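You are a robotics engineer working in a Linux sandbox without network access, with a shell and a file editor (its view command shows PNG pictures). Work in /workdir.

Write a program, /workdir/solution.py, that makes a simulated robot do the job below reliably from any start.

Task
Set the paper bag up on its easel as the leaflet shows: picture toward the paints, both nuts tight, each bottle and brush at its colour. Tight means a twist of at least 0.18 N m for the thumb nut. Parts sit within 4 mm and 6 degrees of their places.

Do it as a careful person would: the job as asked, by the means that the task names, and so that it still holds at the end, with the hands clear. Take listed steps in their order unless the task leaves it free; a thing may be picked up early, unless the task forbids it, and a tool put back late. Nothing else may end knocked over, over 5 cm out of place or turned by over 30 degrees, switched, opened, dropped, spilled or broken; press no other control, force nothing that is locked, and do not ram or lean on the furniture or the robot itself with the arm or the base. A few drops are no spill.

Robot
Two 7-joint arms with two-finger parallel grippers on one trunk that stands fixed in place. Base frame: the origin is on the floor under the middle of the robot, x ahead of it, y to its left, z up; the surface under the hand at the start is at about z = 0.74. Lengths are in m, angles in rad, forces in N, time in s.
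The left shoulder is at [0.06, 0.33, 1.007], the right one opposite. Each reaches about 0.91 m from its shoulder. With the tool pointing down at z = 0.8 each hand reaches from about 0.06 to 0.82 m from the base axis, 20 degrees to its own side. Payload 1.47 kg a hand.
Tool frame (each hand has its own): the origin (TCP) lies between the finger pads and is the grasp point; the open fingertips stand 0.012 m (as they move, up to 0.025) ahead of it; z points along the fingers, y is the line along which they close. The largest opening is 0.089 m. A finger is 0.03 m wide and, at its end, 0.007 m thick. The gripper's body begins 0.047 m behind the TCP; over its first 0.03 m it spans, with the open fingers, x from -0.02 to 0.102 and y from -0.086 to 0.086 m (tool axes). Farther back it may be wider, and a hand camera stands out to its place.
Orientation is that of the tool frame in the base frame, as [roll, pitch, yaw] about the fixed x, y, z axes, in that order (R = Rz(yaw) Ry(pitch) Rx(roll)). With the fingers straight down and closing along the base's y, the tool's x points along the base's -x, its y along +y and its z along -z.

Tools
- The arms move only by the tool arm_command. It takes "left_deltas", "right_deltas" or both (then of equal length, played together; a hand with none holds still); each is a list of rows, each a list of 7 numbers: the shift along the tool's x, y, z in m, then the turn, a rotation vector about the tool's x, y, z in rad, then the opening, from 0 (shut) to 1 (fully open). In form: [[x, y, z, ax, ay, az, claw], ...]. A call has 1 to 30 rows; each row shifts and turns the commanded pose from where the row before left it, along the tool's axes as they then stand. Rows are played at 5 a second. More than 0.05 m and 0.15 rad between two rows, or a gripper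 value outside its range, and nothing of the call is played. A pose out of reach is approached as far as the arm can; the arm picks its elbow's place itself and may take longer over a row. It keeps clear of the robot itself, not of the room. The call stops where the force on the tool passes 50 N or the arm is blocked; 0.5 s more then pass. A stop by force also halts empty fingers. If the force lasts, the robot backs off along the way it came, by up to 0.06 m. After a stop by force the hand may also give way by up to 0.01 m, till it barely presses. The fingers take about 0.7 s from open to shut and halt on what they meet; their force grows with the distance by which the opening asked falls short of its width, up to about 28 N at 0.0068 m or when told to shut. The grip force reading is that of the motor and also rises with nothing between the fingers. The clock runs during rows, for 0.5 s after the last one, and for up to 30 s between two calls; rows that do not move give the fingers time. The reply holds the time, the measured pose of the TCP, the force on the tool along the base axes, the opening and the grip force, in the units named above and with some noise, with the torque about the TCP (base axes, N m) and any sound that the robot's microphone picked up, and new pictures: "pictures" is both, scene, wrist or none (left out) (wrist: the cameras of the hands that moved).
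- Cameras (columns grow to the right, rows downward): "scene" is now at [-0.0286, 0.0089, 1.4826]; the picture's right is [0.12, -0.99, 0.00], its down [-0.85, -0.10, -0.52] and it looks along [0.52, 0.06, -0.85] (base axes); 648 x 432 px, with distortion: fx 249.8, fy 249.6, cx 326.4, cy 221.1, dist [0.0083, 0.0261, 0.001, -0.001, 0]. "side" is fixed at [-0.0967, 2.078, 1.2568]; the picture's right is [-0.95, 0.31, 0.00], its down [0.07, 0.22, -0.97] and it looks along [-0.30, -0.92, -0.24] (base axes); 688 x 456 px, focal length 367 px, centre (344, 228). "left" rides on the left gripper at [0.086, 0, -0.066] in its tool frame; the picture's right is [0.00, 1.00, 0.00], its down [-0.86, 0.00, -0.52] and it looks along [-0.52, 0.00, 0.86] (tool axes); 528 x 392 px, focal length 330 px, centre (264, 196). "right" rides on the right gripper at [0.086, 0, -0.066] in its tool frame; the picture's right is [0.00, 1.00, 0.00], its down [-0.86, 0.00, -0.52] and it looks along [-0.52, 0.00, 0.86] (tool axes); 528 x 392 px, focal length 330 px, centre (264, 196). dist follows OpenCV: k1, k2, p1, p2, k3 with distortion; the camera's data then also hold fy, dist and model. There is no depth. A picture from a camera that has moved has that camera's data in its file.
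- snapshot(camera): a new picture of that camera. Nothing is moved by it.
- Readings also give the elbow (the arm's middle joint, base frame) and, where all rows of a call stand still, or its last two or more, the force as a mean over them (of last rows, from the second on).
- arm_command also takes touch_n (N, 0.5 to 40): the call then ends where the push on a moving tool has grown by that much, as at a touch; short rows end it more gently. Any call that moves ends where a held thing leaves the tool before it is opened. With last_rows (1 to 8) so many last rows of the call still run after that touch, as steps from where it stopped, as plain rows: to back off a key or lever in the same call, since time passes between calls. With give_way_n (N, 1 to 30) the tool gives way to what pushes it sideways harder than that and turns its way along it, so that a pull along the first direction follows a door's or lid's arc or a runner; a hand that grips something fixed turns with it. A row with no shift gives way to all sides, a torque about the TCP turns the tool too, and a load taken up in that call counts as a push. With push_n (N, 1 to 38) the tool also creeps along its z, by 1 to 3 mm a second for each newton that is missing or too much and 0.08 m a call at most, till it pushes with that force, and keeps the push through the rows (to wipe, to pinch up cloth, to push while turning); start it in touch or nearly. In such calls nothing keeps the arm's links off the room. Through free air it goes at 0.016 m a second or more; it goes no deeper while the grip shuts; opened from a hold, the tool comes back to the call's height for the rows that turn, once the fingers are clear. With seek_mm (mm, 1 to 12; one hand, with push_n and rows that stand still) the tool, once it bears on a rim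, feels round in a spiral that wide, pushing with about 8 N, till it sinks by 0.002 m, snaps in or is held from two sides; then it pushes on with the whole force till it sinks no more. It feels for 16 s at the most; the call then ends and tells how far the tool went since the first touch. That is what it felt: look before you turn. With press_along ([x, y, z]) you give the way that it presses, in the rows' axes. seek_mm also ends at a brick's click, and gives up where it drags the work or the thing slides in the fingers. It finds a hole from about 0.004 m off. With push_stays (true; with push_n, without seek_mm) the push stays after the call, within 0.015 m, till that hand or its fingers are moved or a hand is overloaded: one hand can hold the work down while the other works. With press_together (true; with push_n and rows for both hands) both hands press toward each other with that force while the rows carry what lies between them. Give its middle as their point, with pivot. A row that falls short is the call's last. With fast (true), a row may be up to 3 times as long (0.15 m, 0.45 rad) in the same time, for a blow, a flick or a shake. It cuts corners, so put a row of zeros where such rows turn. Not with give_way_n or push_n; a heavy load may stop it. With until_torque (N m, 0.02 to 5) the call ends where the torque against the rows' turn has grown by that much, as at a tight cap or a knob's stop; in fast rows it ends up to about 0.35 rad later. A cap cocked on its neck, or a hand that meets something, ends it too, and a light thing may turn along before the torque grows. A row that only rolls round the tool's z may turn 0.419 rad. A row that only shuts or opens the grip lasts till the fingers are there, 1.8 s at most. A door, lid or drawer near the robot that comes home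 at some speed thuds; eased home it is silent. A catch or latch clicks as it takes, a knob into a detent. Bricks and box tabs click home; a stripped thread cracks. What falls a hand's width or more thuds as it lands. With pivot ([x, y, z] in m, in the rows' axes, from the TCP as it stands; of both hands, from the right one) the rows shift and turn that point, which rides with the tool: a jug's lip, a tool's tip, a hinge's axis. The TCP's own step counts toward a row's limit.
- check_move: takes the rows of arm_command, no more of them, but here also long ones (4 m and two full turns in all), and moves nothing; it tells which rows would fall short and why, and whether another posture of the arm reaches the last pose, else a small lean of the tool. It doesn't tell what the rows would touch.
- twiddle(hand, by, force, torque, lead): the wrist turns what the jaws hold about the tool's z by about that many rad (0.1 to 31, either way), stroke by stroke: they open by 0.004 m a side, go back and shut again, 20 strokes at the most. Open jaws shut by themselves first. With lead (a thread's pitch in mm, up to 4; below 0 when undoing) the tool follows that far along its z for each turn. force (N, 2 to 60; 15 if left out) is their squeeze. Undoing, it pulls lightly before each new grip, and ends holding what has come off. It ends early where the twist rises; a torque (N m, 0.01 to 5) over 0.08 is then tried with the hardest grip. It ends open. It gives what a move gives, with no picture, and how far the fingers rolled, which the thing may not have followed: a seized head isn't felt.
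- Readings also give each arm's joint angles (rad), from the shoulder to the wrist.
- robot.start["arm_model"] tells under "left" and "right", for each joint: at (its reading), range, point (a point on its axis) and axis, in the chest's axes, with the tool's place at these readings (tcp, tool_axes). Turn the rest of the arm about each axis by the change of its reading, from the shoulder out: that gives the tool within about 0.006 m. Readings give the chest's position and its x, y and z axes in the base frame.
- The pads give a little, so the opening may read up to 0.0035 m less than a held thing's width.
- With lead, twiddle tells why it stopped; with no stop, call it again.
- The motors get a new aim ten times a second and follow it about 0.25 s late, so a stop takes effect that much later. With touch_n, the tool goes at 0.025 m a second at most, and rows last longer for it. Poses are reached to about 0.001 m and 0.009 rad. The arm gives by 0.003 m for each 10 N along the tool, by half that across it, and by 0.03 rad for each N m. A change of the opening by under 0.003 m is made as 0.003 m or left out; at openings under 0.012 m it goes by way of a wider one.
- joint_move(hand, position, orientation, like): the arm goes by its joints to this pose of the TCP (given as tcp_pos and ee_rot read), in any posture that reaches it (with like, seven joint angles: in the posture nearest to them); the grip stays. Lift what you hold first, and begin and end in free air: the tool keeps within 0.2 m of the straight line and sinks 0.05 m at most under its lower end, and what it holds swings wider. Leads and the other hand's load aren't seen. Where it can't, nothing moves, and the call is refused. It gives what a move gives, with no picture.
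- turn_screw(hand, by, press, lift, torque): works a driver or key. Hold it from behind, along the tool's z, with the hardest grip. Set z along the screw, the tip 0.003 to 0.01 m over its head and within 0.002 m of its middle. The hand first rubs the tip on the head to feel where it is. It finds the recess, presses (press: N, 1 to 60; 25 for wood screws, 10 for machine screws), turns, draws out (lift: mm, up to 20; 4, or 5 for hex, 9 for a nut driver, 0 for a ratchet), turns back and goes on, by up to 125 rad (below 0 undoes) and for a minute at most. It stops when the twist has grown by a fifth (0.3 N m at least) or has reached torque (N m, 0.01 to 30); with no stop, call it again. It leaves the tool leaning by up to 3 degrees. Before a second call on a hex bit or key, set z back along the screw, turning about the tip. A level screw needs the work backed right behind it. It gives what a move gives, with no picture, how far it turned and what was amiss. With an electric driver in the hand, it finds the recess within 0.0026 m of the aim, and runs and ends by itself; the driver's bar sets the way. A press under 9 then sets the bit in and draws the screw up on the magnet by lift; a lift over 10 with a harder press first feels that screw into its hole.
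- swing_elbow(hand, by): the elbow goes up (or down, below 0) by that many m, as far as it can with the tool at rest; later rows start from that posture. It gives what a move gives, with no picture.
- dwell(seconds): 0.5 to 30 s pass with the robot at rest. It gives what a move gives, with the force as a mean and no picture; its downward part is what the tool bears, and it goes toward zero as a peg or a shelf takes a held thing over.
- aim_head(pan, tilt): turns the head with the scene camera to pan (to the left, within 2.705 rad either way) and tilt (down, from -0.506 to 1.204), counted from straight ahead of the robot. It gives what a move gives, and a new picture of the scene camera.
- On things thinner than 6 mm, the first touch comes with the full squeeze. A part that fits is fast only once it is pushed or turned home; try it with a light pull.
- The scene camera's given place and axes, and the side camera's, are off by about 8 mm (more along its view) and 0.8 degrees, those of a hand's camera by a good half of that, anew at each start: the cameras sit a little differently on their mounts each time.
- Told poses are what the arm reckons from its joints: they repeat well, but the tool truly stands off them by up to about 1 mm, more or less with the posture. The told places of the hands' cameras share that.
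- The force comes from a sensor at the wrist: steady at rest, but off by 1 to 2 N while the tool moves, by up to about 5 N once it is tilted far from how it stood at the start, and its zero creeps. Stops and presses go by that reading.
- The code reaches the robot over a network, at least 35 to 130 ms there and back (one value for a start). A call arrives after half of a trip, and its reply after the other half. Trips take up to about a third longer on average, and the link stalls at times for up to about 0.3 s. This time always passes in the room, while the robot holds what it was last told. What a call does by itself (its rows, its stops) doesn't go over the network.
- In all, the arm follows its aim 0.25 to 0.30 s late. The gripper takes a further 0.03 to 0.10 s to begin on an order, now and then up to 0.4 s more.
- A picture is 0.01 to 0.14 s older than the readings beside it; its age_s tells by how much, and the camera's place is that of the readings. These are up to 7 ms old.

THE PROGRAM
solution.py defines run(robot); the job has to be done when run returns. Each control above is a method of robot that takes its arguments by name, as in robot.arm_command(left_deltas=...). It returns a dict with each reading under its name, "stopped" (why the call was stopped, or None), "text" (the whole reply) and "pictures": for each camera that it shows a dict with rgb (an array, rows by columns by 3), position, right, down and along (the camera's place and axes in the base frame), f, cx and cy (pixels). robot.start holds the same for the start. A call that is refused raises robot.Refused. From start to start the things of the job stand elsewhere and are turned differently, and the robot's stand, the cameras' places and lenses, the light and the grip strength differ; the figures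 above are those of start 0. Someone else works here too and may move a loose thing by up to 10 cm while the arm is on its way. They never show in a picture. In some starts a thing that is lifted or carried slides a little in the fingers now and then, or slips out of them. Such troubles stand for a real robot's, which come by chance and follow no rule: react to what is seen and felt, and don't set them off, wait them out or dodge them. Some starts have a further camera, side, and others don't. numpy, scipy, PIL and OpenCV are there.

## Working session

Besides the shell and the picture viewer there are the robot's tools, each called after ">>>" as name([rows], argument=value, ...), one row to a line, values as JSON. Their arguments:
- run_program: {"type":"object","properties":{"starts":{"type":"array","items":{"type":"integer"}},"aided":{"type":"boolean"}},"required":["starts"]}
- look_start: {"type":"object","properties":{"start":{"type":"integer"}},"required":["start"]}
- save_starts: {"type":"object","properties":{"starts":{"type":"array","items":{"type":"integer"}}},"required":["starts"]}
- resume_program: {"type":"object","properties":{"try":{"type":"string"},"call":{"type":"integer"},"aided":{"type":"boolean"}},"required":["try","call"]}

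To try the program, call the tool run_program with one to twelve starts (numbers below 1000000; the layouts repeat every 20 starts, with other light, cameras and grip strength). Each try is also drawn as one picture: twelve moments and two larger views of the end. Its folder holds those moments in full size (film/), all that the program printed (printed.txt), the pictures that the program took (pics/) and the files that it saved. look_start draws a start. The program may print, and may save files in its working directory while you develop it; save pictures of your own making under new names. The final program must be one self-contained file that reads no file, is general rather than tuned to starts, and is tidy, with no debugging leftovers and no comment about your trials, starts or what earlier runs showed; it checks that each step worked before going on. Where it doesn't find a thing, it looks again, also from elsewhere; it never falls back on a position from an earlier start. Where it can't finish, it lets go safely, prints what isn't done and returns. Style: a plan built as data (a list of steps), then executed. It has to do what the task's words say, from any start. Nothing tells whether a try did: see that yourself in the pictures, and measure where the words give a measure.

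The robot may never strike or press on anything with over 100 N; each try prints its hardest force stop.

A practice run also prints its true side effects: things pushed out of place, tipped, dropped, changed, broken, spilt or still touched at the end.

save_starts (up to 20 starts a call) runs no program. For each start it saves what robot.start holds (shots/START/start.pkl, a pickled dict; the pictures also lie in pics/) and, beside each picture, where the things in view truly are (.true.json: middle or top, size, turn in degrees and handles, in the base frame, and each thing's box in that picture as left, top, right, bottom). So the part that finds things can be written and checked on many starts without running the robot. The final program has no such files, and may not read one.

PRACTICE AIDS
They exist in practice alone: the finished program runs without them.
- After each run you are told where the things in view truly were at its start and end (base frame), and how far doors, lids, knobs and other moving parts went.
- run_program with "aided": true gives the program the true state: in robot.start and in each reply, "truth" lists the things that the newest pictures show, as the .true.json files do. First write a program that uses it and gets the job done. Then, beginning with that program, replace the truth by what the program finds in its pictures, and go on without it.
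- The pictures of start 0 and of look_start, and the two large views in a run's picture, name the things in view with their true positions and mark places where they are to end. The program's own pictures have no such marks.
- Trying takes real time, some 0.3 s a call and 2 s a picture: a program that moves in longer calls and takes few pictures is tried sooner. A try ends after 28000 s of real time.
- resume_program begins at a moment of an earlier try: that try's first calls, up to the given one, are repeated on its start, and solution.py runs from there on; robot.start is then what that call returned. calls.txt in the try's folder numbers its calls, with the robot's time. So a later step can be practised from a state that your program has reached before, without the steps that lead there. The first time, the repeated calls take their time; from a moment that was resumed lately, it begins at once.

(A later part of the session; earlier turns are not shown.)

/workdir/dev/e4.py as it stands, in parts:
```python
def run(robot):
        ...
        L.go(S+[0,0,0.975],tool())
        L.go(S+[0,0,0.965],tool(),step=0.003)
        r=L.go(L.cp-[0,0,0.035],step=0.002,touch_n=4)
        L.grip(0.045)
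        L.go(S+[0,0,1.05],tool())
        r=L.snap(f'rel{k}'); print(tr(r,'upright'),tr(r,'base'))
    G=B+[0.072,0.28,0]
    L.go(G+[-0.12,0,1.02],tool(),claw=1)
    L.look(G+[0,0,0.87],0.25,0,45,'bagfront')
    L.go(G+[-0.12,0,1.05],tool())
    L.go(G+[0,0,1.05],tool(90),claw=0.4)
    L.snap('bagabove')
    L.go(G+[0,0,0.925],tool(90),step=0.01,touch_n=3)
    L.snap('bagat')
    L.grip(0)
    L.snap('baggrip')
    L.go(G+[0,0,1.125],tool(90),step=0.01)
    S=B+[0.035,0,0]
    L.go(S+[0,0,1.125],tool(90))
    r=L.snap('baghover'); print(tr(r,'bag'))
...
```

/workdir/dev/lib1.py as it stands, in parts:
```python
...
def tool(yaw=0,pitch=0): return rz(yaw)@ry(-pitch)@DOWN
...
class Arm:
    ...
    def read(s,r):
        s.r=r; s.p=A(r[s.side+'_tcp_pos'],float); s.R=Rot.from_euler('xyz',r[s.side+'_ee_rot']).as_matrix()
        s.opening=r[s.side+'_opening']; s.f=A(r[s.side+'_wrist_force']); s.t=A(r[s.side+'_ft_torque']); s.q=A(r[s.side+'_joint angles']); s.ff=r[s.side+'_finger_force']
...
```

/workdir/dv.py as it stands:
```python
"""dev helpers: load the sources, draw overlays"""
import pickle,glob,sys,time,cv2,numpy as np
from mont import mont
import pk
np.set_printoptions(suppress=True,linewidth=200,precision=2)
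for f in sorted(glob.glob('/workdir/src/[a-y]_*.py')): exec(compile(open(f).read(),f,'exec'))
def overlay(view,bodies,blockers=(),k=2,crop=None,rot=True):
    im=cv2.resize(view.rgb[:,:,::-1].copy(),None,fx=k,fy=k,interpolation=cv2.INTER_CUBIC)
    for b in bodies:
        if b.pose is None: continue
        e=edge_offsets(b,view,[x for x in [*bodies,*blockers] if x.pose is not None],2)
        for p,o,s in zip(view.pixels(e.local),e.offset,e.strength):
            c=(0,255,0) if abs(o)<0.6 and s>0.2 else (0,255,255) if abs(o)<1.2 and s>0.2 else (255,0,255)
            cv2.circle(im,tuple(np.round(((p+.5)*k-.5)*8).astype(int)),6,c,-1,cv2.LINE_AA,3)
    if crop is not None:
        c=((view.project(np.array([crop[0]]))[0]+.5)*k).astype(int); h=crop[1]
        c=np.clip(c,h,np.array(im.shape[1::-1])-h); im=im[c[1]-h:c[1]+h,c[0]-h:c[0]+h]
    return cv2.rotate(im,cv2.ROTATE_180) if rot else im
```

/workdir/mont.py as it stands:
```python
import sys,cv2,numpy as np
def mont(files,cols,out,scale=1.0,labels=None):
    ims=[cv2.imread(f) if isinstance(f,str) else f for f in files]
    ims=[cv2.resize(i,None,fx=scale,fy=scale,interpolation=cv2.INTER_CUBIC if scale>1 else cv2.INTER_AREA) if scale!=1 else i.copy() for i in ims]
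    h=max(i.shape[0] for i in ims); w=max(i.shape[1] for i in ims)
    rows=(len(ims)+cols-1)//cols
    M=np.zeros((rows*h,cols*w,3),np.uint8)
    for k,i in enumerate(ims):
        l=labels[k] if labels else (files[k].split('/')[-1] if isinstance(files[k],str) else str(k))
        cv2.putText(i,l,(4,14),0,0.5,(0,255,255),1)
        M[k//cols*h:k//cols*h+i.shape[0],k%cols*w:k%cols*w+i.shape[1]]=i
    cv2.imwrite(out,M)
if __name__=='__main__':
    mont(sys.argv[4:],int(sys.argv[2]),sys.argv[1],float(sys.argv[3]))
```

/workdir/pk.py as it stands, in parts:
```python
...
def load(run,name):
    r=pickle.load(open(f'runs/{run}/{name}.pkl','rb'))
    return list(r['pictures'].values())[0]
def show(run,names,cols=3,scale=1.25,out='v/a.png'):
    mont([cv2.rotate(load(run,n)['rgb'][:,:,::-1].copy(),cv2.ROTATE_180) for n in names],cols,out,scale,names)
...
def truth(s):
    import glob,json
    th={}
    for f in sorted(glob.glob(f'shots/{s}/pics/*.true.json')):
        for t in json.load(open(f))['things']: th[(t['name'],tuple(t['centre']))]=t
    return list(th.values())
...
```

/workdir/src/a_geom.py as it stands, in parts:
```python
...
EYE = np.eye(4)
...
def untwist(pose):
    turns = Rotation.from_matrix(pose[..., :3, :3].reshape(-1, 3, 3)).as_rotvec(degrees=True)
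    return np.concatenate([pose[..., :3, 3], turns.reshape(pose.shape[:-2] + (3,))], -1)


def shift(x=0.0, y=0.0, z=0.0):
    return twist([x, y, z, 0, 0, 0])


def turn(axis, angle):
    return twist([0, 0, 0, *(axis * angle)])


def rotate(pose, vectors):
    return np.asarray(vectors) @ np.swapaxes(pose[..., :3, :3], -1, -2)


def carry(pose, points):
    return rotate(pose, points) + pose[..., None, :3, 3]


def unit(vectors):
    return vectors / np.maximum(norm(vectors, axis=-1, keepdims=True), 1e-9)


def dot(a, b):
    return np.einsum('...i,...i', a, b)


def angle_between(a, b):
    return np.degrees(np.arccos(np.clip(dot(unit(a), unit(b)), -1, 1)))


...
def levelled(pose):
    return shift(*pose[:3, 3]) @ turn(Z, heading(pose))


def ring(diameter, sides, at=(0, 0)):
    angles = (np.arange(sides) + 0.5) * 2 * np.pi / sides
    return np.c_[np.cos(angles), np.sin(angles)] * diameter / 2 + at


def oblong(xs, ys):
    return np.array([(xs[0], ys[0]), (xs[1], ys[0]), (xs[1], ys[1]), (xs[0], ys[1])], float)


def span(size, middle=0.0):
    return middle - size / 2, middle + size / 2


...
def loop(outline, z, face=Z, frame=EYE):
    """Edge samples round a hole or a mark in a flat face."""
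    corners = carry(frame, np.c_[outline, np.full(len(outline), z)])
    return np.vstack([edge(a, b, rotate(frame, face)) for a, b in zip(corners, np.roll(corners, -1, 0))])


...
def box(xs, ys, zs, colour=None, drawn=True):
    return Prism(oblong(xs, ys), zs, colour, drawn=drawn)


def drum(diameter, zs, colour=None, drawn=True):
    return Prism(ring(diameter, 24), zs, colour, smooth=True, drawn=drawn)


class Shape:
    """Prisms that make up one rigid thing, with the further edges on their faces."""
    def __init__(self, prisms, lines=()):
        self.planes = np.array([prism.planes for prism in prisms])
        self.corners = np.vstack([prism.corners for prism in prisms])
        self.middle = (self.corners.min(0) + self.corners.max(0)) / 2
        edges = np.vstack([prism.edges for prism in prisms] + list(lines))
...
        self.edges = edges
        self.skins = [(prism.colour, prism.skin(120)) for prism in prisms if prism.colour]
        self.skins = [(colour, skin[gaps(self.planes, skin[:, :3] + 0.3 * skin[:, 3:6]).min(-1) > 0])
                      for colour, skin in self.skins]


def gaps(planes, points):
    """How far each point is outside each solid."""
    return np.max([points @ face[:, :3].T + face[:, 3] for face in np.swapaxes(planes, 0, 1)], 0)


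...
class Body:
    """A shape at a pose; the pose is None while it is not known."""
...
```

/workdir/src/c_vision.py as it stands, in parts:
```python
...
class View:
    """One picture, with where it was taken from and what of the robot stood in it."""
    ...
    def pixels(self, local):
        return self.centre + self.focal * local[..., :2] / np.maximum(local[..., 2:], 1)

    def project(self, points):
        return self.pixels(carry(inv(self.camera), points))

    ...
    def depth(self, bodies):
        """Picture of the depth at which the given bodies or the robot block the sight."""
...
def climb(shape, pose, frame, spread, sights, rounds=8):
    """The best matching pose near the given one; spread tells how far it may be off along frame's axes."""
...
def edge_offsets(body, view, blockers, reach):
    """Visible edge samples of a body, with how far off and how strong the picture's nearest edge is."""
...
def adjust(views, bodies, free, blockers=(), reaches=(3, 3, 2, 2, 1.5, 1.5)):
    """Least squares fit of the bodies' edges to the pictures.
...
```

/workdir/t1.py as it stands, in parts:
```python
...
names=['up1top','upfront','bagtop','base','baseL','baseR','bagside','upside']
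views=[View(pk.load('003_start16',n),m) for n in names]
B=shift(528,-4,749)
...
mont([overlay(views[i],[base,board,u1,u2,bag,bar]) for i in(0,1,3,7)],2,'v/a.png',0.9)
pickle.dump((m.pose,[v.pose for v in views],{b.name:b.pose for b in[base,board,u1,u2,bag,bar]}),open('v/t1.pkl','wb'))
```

View /workdir/v/a.png

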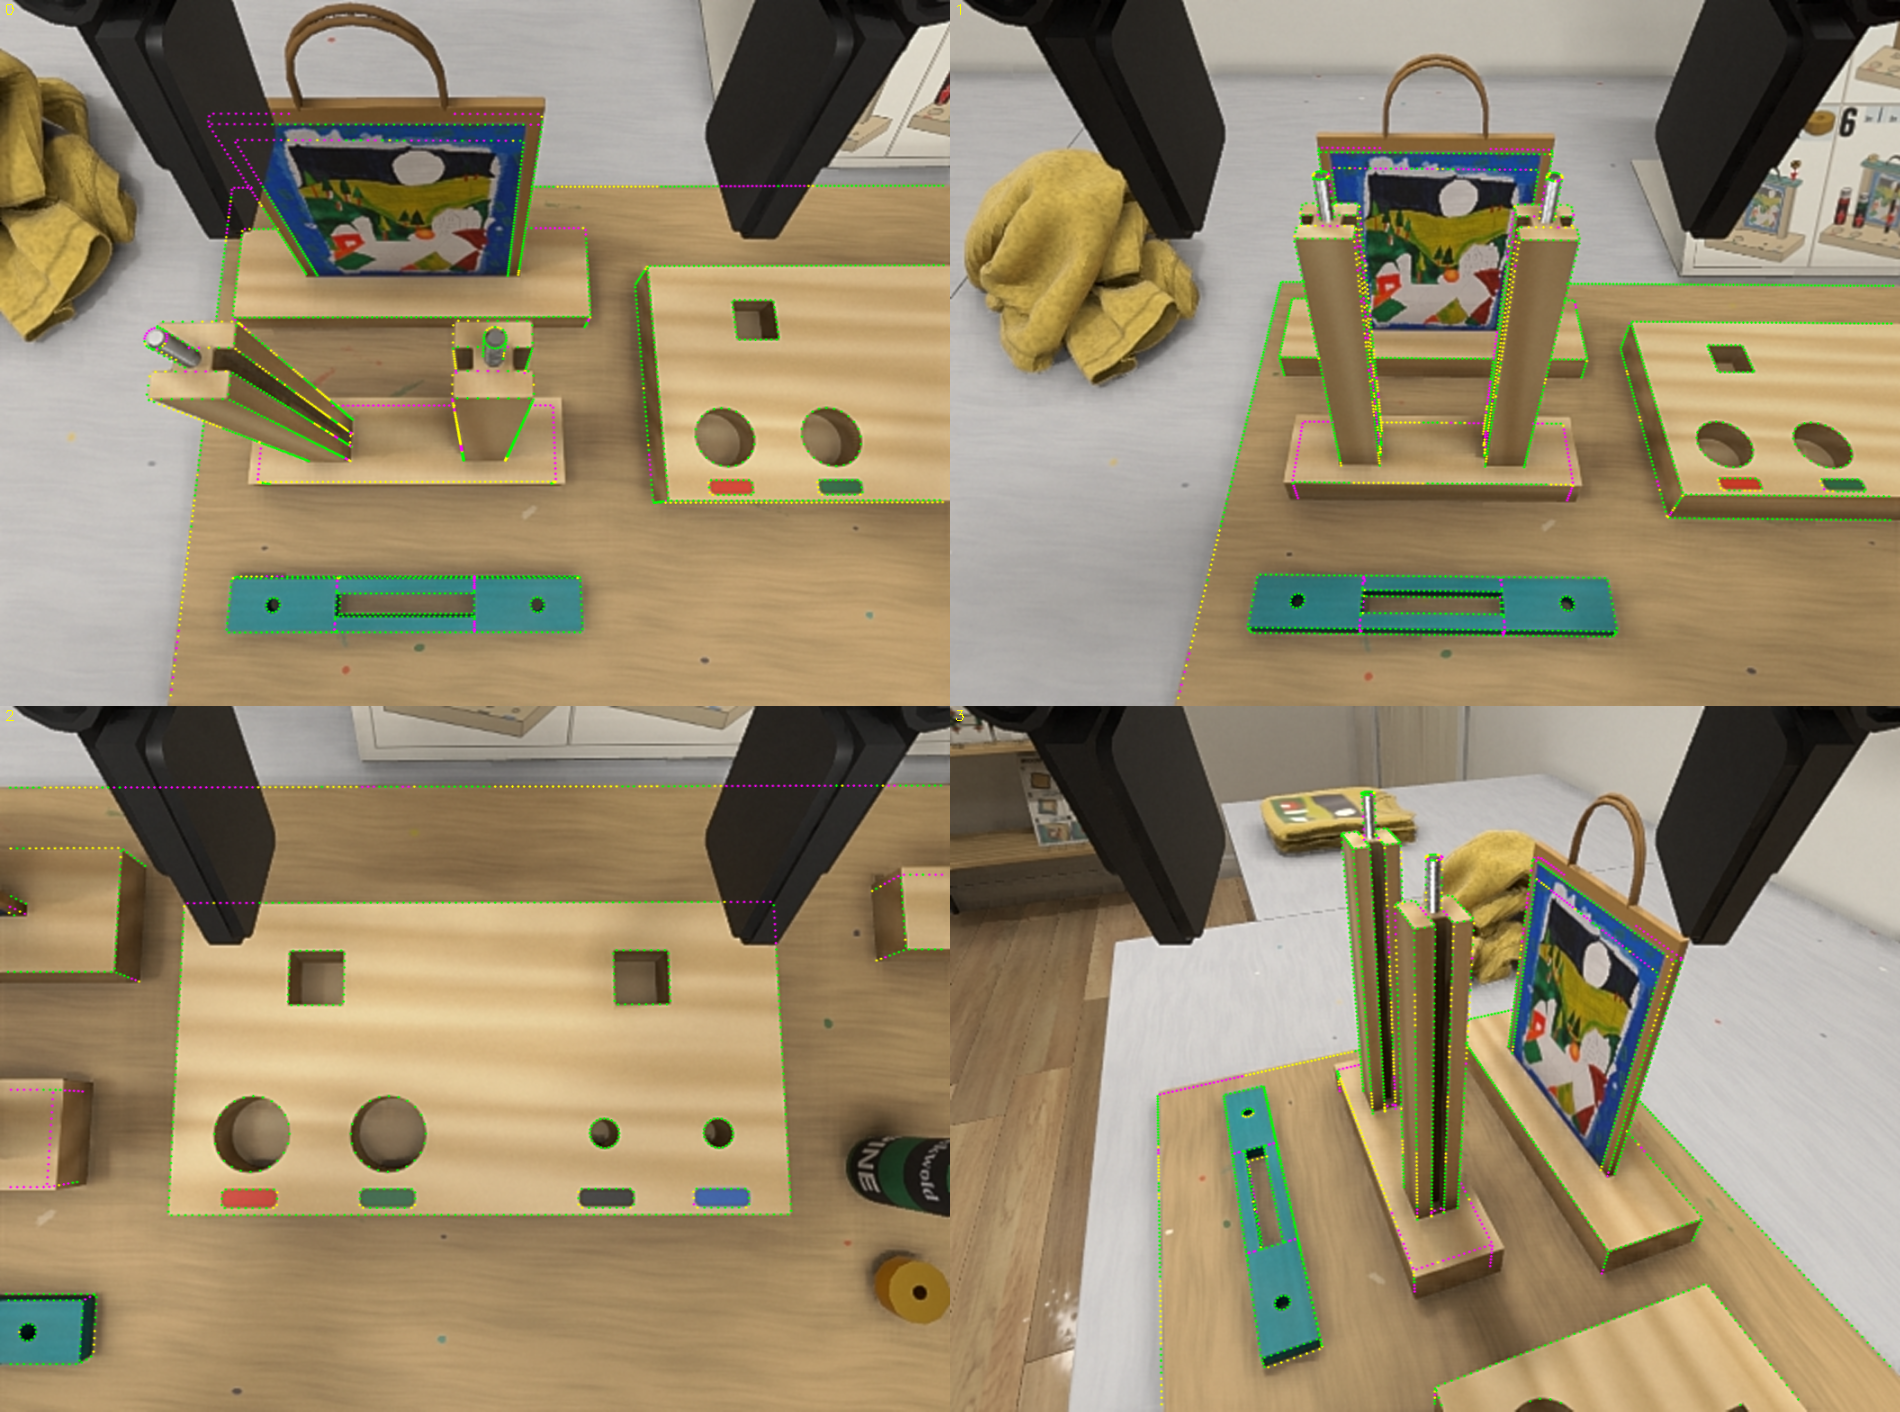

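```bash
cd /workdir && python - <<'EOF'
import re
s=open('src/a_geom.py').read()
s=s.replace("""        for side in (6, 9):
            edges = edges[gaps(self.planes, edges[:, :3] + 0.3 * edges[:, side:side + 3]).min(-1) > -0.05]
""","""        for out, back in ((6, 9), (9, 6)):
            beside = edges[:, :3] + 0.3 * edges[:, out:out + 3] - 0.1 * edges[:, back:back + 3]
            edges = edges[gaps(self.planes, beside).min(-1) > 0]
""")
open('src/a_geom.py','w').write(s)
EOF
cat > dims.py <<'EOF'
from dv import *
def fitdims(make,vals,inst,reaches=(6,4,3,2,1.5,1.5),names=None):
    """make(vals)->Shape with the same sample count; inst: list of (pose, views, blockers). 1-D GN on dims by nearest-sample differences"""
    from scipy.spatial import cKDTree
    vals=np.array(vals,float)
    for reach in reaches:
        S=make(vals); Ss=[make(vals+0.05*np.eye(len(vals))[i]) for i in range(len(vals))]
        J=[];O=[];W=[]
        for pose,views,bl in inst:
            b=Body('b',S,pose)
            for v in views:
                e=edge_offsets(b,v,[b]+bl,reach)
                if not len(e.local): continue
                M=inv(v.camera)@pose; P=carry(inv(M),e.local); j=[]
                for s2 in Ss:
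                    d,i=cKDTree(s2.edges[:,:3]).query(P); D=s2.edges[i,:3]-P; t=unit(s2.edges[i,3:6]); D=D-t*dot(D,t)[:,None]; D[norm(D,axis=1)>0.2]=0
                    j.append(dot(v.pixels(carry(M,P+D))-v.pixels(e.local),e.normal)/0.05)
                J.append(np.array(j).T);O.append(e.offset);W.append(e.strength*e.length/4)
        J=np.vstack(J);O=np.concatenate(O);W=np.concatenate(W); st=np.zeros(len(vals))
        for sc in(reach,reach/2,reach/3):
            T=J.T*W/(1+((O-J@st)/sc)**2)**2; C=inv(T@J+np.eye(len(vals))*0.05); st=C@T@O
        vals+=st
    print({n:(round(v,2),round(s,2)) for n,v,s in zip(names.split(),vals.tolist(),np.sqrt(np.diag(C)).tolist())}); return vals
if __name__=='__main__':
    mp,vp,bp=pickle.load(open('v/t1.pkl','rb'))
    m=Body('m',None,mp)
    names=['up1top','up2top','upfront','bagtop','base','baseL','baseR','bagside','upside','bar']
    views=[View(pk.load('003_start16',n),m) for n in names]
    B=shift(528,-4,749); base=Body('base',BASE,B)
    u1=Body('u',UPRIGHT,bp['u1']);u2=Body('u',UPRIGHT,bp['u2']);bag=Body('bag',BAG,B@shift(72,280,4)@turn(Y,1));bar=Body('bar',BAR,levelled(bp['bar']))
    free={v:(EYE,[.6]*3+[.06]*3) for v in views}
    adjust(views,[base,u1,u2,bar],free,[bag])
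    fitdims(lambda v:Shape([box(span(v[0]),span(v[1]),(0,v[2]))],[loop(oblong(span(v[3],v[4]),span(v[3],y*v[5])),v[2]) for y in(1,-1)]+[loop(ring(v[6],24,(v[8],y)),v[2]) for y in(v[9],v[10])]+[loop(ring(v[7],24,(v[8],y)),v[2]) for y in(v[11],v[12])]+[loop(oblong(span(v[13],v[14]),span(v[15],y)),v[2]) for y in v[9:13]]),
        [140,270,30,25,35,73.5,33.3,13,-35,100,40,-55,-105,8,-63,24],[(B,views,[u1,u2,bag])],names='bx by bz sock px py well hole wx y1 y2 y3 y4 mw mx ml')
    fitdims(lambda v:Shape([box(v[0:2],v[2:4],(-9,0)),box(v[4:6],v[6:8],(0,v[16])),box(v[8:10],v[10:12],(0,v[16])),box(v[12:14],v[14:16],(0,v[16]))]),
        [-185,145,-410,410,-59,-11,190,370,42,102,170,390,52,88,-350,-200,22],[(B,views,[u1,u2,bag,base])],names='x0 x1 y0 y1 ux0 ux1 uy0 uy1 bx0 bx1 by0 by1 rx0 rx1 ry0 ry1 top')
    board=Body('board',BOARD,B)
    fitdims(lambda v:Shape([box((-v[0],-v[1]),span(v[2]),(0,v[3])),box((v[1],v[0]),span(v[2]),(0,v[3])),box(span(2*v[1]),span(v[4]),(20,v[3]),drawn=False),box(span(2*v[1]),span(v[2]),(0,20)),drum(v[5],(v[3],v[6]))]),
        [12,3.7,24,191,12,6,212],[(u.pose,views,[board]) for u in(u1,u2)],reaches=(2,2,1.5),names='hx g wy h web stud top')
    fitdims(lambda v:Shape([box(v[0:2],v[2:4],(0,v[4]))],[loop(oblong((8,v[5]),v[6:8]),-v[0],frame=FACING_FRONT)]),[-2.5,2.5,-66.5,66.5,168,158,-60,60],[(bag.pose,views,[board,u1,u2])],reaches=(5,3,2,1.5),names='x0 x1 y0 y1 h ptop p0 p1')
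    fitdims(lambda v:Shape([box(xs,span(v[0]),(0,v[1])) for xs in((-v[2],-v[3]),(v[3],v[2]))]+[box(span(2*v[2]),ys,(0,v[1])) for ys in((-v[4],-v[0]/2),(v[0]/2,v[4]))],[loop(ring(v[5],12,(0,y*v[6])),v[1]) for y in(1,-1)]),[77,10,14,6,98,8,73.5],[(bar.pose,views,[])],reaches=(2,2,1.5),names='slot h hx sx hy hole py')
    # rectified pictures of things
    def rect(v,T,w,h,k=4):
        g=np.mgrid[:h*k,:w*k].astype(float); P=np.stack([0*g[0],w/2-(g[1]+.5)/k,h-(g[0]+.5)/k],-1)
        uv=v.project(carry(T,P.reshape(-1,3))).reshape(h*k,w*k,2).astype(np.float32)
        im=cv2.remap(v.rgb[:,:,::-1].copy(),uv,None,cv2.INTER_CUBIC)
        for z in range(0,h,10): cv2.line(im,(0,(h-z)*k),(14,(h-z)*k),(0,255,255)); cv2.putText(im,str(z),(16,(h-z)*k+4),0,.35,(0,255,255))
        for y in range(-w//20*10,w//2,10): cv2.line(im,(int((w/2-y)*k),0),(int((w/2-y)*k),10),(0,255,255))
        return im
    v5=View(pk.load('005_start16','bagfront'),m)
    mr=Body('m',None,EYE); vb=View(pk.load('003_start16','bottle'),mr); vbr=View(pk.load('003_start16','brush'),mr)
    p,s=climb(BASE,B,B,[5,5,4,.5,.5,.5],[(vb,vb.depth([]))],12); mr.pose=inv(vb.told)@B@inv(p)@vb.told
    adjust([vb,vbr],[base,board],{mr:(EYE,[3]*3+[.4]*3)}); print(untwist(mr.pose))
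    g=tr=[t for t in pk.truth(16) if 'pine' in t['name']][0]
    ims=[rect(v5,bag.pose@shift(-2.5),160,230),rect(vbr,B@shift(70,-235,4),50,230),rect(vbr,B@shift(70,-315,4),50,230),rect(vb,shift(g['centre'][0]*1000,g['centre'][1]*1000,749),70,230)]
    cv2.imwrite('v/a.png',np.hstack(ims))
EOF
python dims.py
```

```text
{'bx': (140.03, 0.04), 'by': (269.94, 0.08), 'bz': (30.0, 0.05), 'sock': (24.74, 0.11), 'px': (34.91, 0.09), 'py': (73.51, 0.07), 'well': (33.51, 0.09), 'hole': (12.83, 0.15), 'wx': (-35.09, 0.05), 'y1': (100.03, 0.07), 'y2': (39.97, 0.08), 'y3': (-55.09, 0.11), 'y4': (-105.19, 0.13), 'mw': (7.85, 0.08), 'mx': (-62.59, 0.04), 'ml': (23.27, 0.17)}
{'x0': (-185.4, 0.1), 'x1': (144.55, 0.07), 'y0': (-410.0, 4.47), 'y1': (410.02, 0.07), 'ux0': (-60.21, 0.06), 'ux1': (-10.08, 0.08), 'uy0': (190.19, 0.09), 'uy1': (370.09, 0.16), 'bx0': (39.93, 0.08), 'bx1': (99.88, 0.15), 'by0': (170.19, 0.1), 'by1': (390.14, 0.16), 'rx0': (50.42, 0.19), 'rx1': (90.57, 0.26), 'ry0': (-350.0, 4.47), 'ry1': (-200.48, 0.2), 'top': (21.74, 0.11)}
{'hx': (11.75, 0.04), 'g': (3.39, 0.04), 'wy': (23.43, 0.07), 'h': (190.92, 0.1), 'web': (12.0, 4.47), 'stud': (5.93, 0.12), 'top': (211.5, 0.24)}
{'x0': (-4.53, 0.07), 'x1': (0.25, 0.11), 'y0': (-66.06, 0.09), 'y1': (66.41, 0.16), 'h': (169.84, 0.11), 'ptop': (160.2, 0.14), 'p0': (-59.55, 0.1), 'p1': (59.9, 0.15)}
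{'slot': (77.22, 0.4), 'h': (9.91, 0.13), 'hx': (13.86, 0.04), 'sx': (6.03, 0.07), 'hy': (97.9, 0.11), 'hole': (7.55, 0.26), 'py': (73.59, 0.18)}
[-1.54  4.5   5.01  0.14  0.13 -0.31]
```

View /workdir/v/a.png

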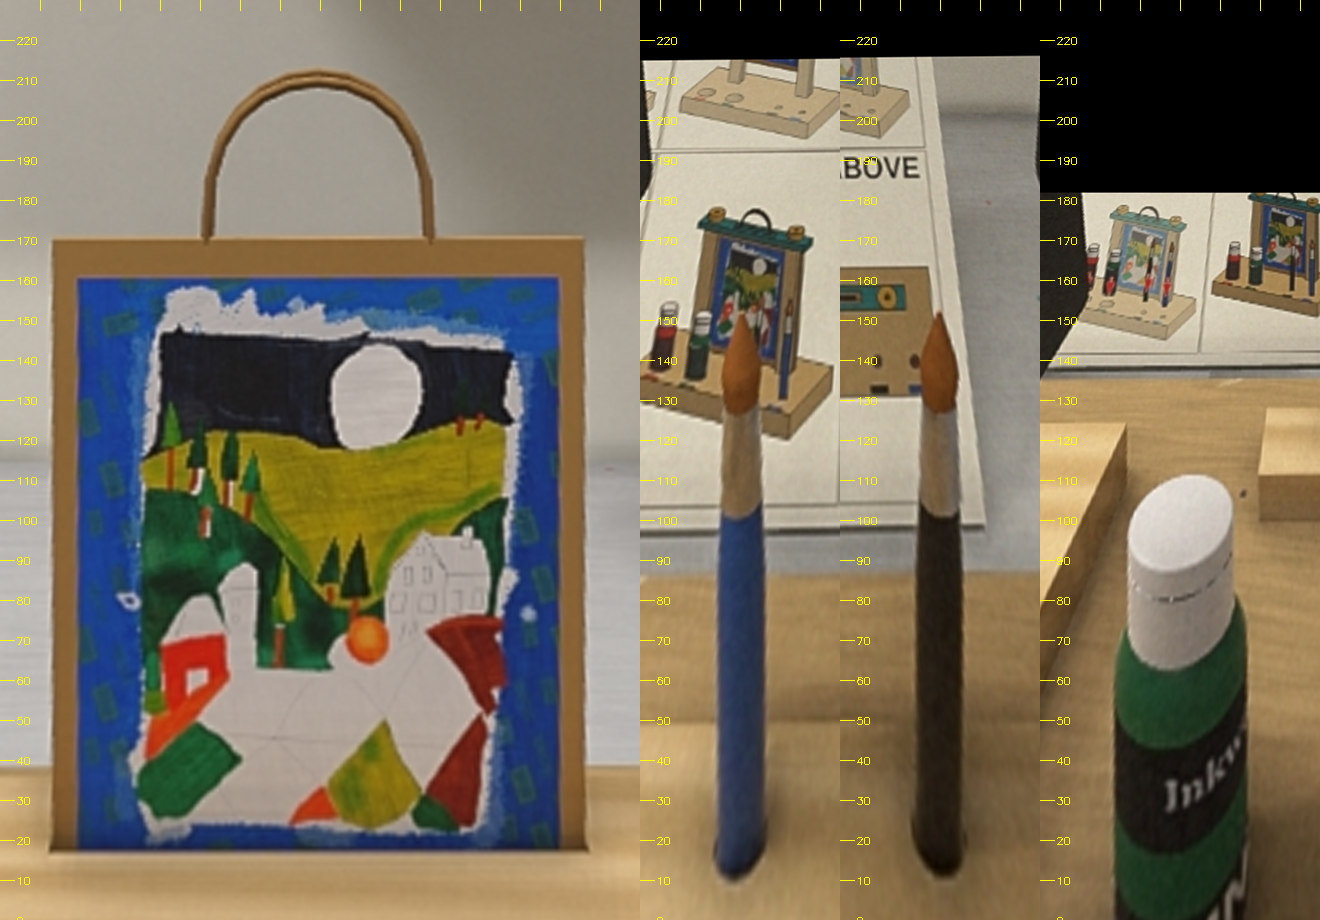

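```bash
cd /workdir && python -c "
from pk import *
show('007_start12',['hand_a','hand_b','hand_c','red_side','red_hover','blue_hover'],3,1.25)
import pickle
for n in ['hand_a','hand_b','hand_c']:
    r=pickle.load(open(f'runs/007_start12/{n}.pkl','rb')); print(n,list(r['pictures']),r['p'],r['opening'])
"; grep -n hand_ dev/e6.py; tail -12 runs/007_start12/printed.txt | cut -c1-200
```

```text
hand_a ['left'] [0.4676 0.18   1.1879] 0.0889
hand_b ['left'] [0.4676 0.18   1.1879] 0.0889
hand_c ['left'] [0.4676 0.18   1.1879] 0.0889
36:    L.look([0.40,-0.10,1.13],0.33,-90,59,'hand_a')
37:    R.go([0.40,-0.10,1.05],tool(-90)); L.snap('hand_b'); pickle.dump((R.p,R.R,R.opening),open('hand_b_r.pkl','wb'))
38:    R.grip(0.03); L.snap('hand_c')
right_tcp_pos: [0.395, 0.1895, 1.0544]
right_ee_rot: [3.138, 0.871, -2.361]
right_wrist_force: [0.4, 0.2, 1.4]
right_ft_torque: [-0.09, 0.14, 0.04]
right_opening: 0.0
right_finger_force: 22.4
right_joint angles: [1.138, 0.033, -0.173, 2.114, -0.791, 0.188, -2.236]
right_elbow: [0.0939, -0.2782, 1.2979]
left joints allow a turn about the tool's z of: [4.887, -1.222]
chest position: [-0.0001, 0.0001, 1.007]
chest axes: [[1.0, -0.0001, 0.0], [0.0001, 1.0, 0.0], [0.0, 0.0, 1.0]]
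head pan, tilt: [0.072, 0.962]
```

View /workdir/v/a.png

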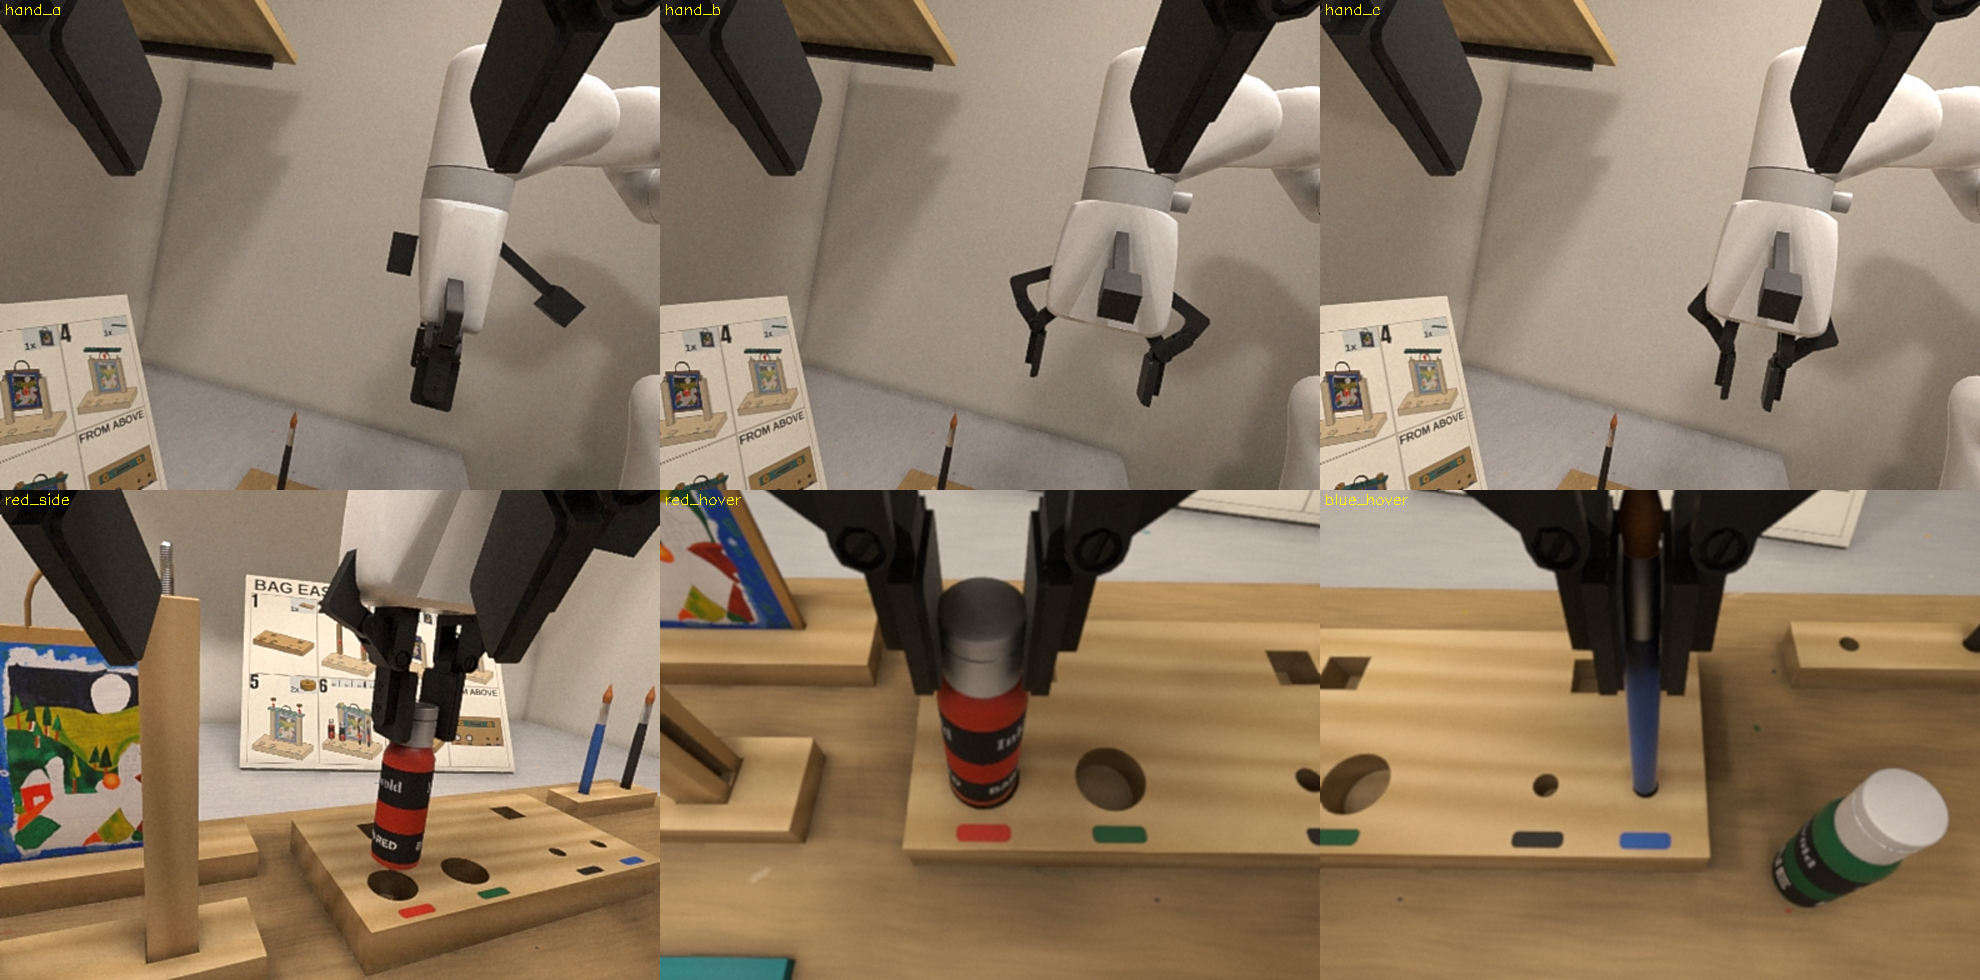

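```bash
cd /workdir && cat > t2.py <<'EOF'
from dv import *
def fingertip(w): return np.sqrt(55**2-(w/2-9)**2)-29.9
def hand_boxes(w):
    tip=fingertip(w)
    finger=[(15,0,7,-14,0),(15,0,14,-48,-14),(15,3,23,-68,-42),(8,15,42,-92,-58)]
    b=[((-x,x),sorted((s*(w/2+a),s*(w/2+c))),(tip+lo,tip+hi)) for x,a,c,lo,hi in finger for s in(1,-1)]
    return b+[(span(46),span(100),(-80,-47)),(span(74),span(104),(-150,-80)),((-60,-37),span(40),(-120,-80)),((72,114),span(28),(-100,-60)),((37,85),span(12),(-135,-90)),(span(90),span(90),(-290,-150))]
m=Body('m',None,EYE); ims=[]
p,R,o=pickle.load(open('runs/007_start12/hand_b_r.pkl','rb'))
T=EYE.copy();T[:3,:3]=R;T[:3,3]=p*1000
def draw(v,T,w):
    im=cv2.resize(v.rgb[:,:,::-1].copy(),None,fx=2,fy=2,interpolation=cv2.INTER_CUBIC); im=(255*(im/255.)**.6).astype(np.uint8)
    for b in hand_boxes(w):
        l=carry(inv(v.camera)@T,box(*b).edges[:,:3]); l=l[l[:,2]>15]
        for q in v.pixels(l): cv2.circle(im,tuple(np.clip((q+.5)*2,-999,9999).astype(int)),1,(0,255,0),-1)
    return cv2.rotate(im,cv2.ROTATE_180)
ims.append(draw(View(pk.load('007_start12','hand_a'),m),T@turn(Z,-90),89))
ims.append(draw(View(pk.load('007_start12','hand_b'),m),T,89))
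ims.append(draw(View(pk.load('007_start12','hand_c'),m),T,30))
r=pickle.load(open('runs/005_start16/bagabove.pkl','rb'));T=EYE.copy();T[:3,:3]=r['R'];T[:3,3]=r['p']*1000
v=View(pk.load('005_start16','bagabove'),Body('m',None,pickle.load(open('v/t1.pkl','rb'))[0]))
print(inv(T)@v.told,r['opening'])
ims.append(draw(v,T,r['opening']*1000))
mont(ims,2,'v/a.png',0.85)
# roll model check
def posture(tool,shoulder):
    z=tool[...,:3,2]; hub=tool[...,:3,3]-247*z; wrist=hub; fore=unit(hub-shoulder)
    for _ in range(4):
        out=unit(fore-z*dot(fore,z)[...,None]); wrist=hub-76*out
        d=np.minimum(norm(wrist-shoulder,axis=-1),648)[...,None]; line=unit(wrist-shoulder)
        a=(297.7**2-351.2**2+d*d)/(2*d); elbow=shoulder+a*line+np.sqrt(297.7**2-a*a)*unit(Z-line*line[...,2:])
        fore=unit(wrist-elbow)
    return 649-norm(wrist-shoulder,axis=-1),np.degrees(np.arctan2(dot(out,tool[...,:3,1]),dot(out,tool[...,:3,0]))),angle_between(fore,z),elbow
for f in sorted(glob.glob('runs/00[367]_start1[26]/*.pkl')):
    r=pickle.load(open(f,'rb'))
    if not isinstance(r,dict) or 'q' not in r: continue
    side=list(r['pictures'])[0]; T=EYE.copy();T[:3,:3]=r['R'];T[:3,3]=r['p']*1000
    sl,roll,bend,el=posture(T,np.array([60,330 if side=='left' else -330,1007.]))
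    print(f[5:40].ljust(32),side[0],round(sl),round(roll),round(bend),np.degrees(r['q']).round())
EOF
python t2.py
```

```text
[[ -0.    -0.85  -0.52  85.37]
 [  1.    -0.    -0.     0.73]
 [ -0.    -0.52   0.85 -66.66]
 [  0.     0.     0.     1.  ]] 0.036
006_start12/bag_hover.pkl        l 64 -58 105 [ 61.  16. -37.  74.  10.  92. -64.]
006_start12/bar_hover.pkl        l 129 -58 84 [ 68.  15. -41.  97.  10.  72. -65.]
006_start12/barabove.pkl         l 422 -89 48 [ 56. -33. -61. 160. -41.  45. -59.]
006_start12/bardone.pkl          l 100 -58 94 [ 66.  14. -39.  88.   9.  81. -64.]
006_start12/bargrip.pkl          l 430 -89 37 [ 64. -20. -72. 162. -40.  30. -61.]
006_start12/barhigh.pkl          l 111 -58 90 [ 69.  15. -42.  91.  10.  78. -65.]
006_start12/barin.pkl            l 142 -58 80 [ 68.  15. -40. 100.  11.  68. -65.]
006_start12/easel.pkl            l 100 -58 94 [ 65.  14. -38.  87.   8.  81. -64.]
006_start12/nutabove0.pkl        r 400 109 47 [  47.  -14.   -5.  159.   -2.   34. -107.]
006_start12/nutabove1.pkl        r 473 144 52 [  30.  -36.  -31.  172.  -27.   43. -126.]
006_start12/nutgrip0.pkl         r 407 109 36 [  47.   -4.   -5.  160.   -1.   24. -108.]
006_start12/nutgrip1.pkl         r 484 144 38 [  32.  -22.  -35.  174.  -28.   28. -126.]
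006_start12/nuthover0.pkl        r 123 116 85 [  41.   13.   -9.   95.    2.   72. -118.]
006_start12/nuthover1.pkl        r 37 105 96 [  49.   36.   -7.   62.    4.   83. -107.]
006_start12/nuton0.pkl           r 128 117 83 [  41.   13.   -8.   96.    2.   70. -118.]
006_start12/nuton1.pkl           r 40 105 94 [  49.   35.   -7.   64.    4.   81. -107.]
006_start12/nutside.pkl          l 358 -121 36 [  74.  -34.  -21.  147.  -67.   39. -102.]
006_start12/nutside0.pkl         l 358 -121 36 [  74.  -34.  -21.  147.  -67.   39. -102.]
006_start12/nutside1.pkl         l 358 -121 36 [  74.  -34.  -21.  147.  -67.   39. -102.]
006_start12/nutside2.pkl         l 358 -121 36 [  74.  -34.  -21.  147.  -67.   39. -102.]
006_start12/up0_hover.pkl        l 107 -142 82 [  64.   24.  -32.   90.   13.   70. -150.]
006_start12/up1_hover.pkl        l 178 -155 77 [  60.    8.  -37.  110.    5.   64. -159.]
007_start12/blue_above.pkl       r 184 144 72 [  46.   11.  -32.  112.    7.   59. -149.]
007_start12/blue_done.pkl        r 177 145 84 [  50.   -2.  -15.  110.   -1.   72. -144.]
007_start12/blue_grip.pkl        r 203 144 63 [  44.   16.  -30.  116.   10.   50. -151.]
007_start12/blue_hover.pkl       r 230 145 65 [  52.    5.  -17.  123.    2.   53. -146.]
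007_start12/blue_side.pkl        l 382 -87 13 [ 89. -32. -50. 155. -95.  28. -85.]
007_start12/hand_a.pkl           l 202 103 95 [ 147. -114.  -18.  113.  -73.  108. -175.]
007_start12/hand_b.pkl           l 202 103 95 [ 147. -114.  -18.  113.  -73.  108. -175.]
007_start12/hand_c.pkl           l 202 103 95 [ 147. -114.  -18.  113.  -73.  108. -175.]
007_start12/handle.pkl           l 161 65 105 [ 82. -87. -87. 108. -19.  74. 110.]
007_start12/handle_side.pkl      r 231 142 21 [  65.    2.  -10.  121.  -45.   11. -128.]
007_start12/red_above.pkl        r 332 147 67 [  47.  -23.  -33.  145.  -15.   56. -135.]
007_start12/red_done.pkl         r 55 129 94 [  61.   29.  -14.   70.    7.   82. -133.]
007_start12/red_grip.pkl         r 357 147 55 [  48.  -15.  -36.  150.  -14.   43. -137.]
007_start12/red_hover.pkl        r 99 129 74 [  64.   32.  -17.   87.   10.   62. -135.]
007_start12/red_side.pkl         l 529 132 34 [  51. -116.  -68.  181.  -85.   74. -150.]
```

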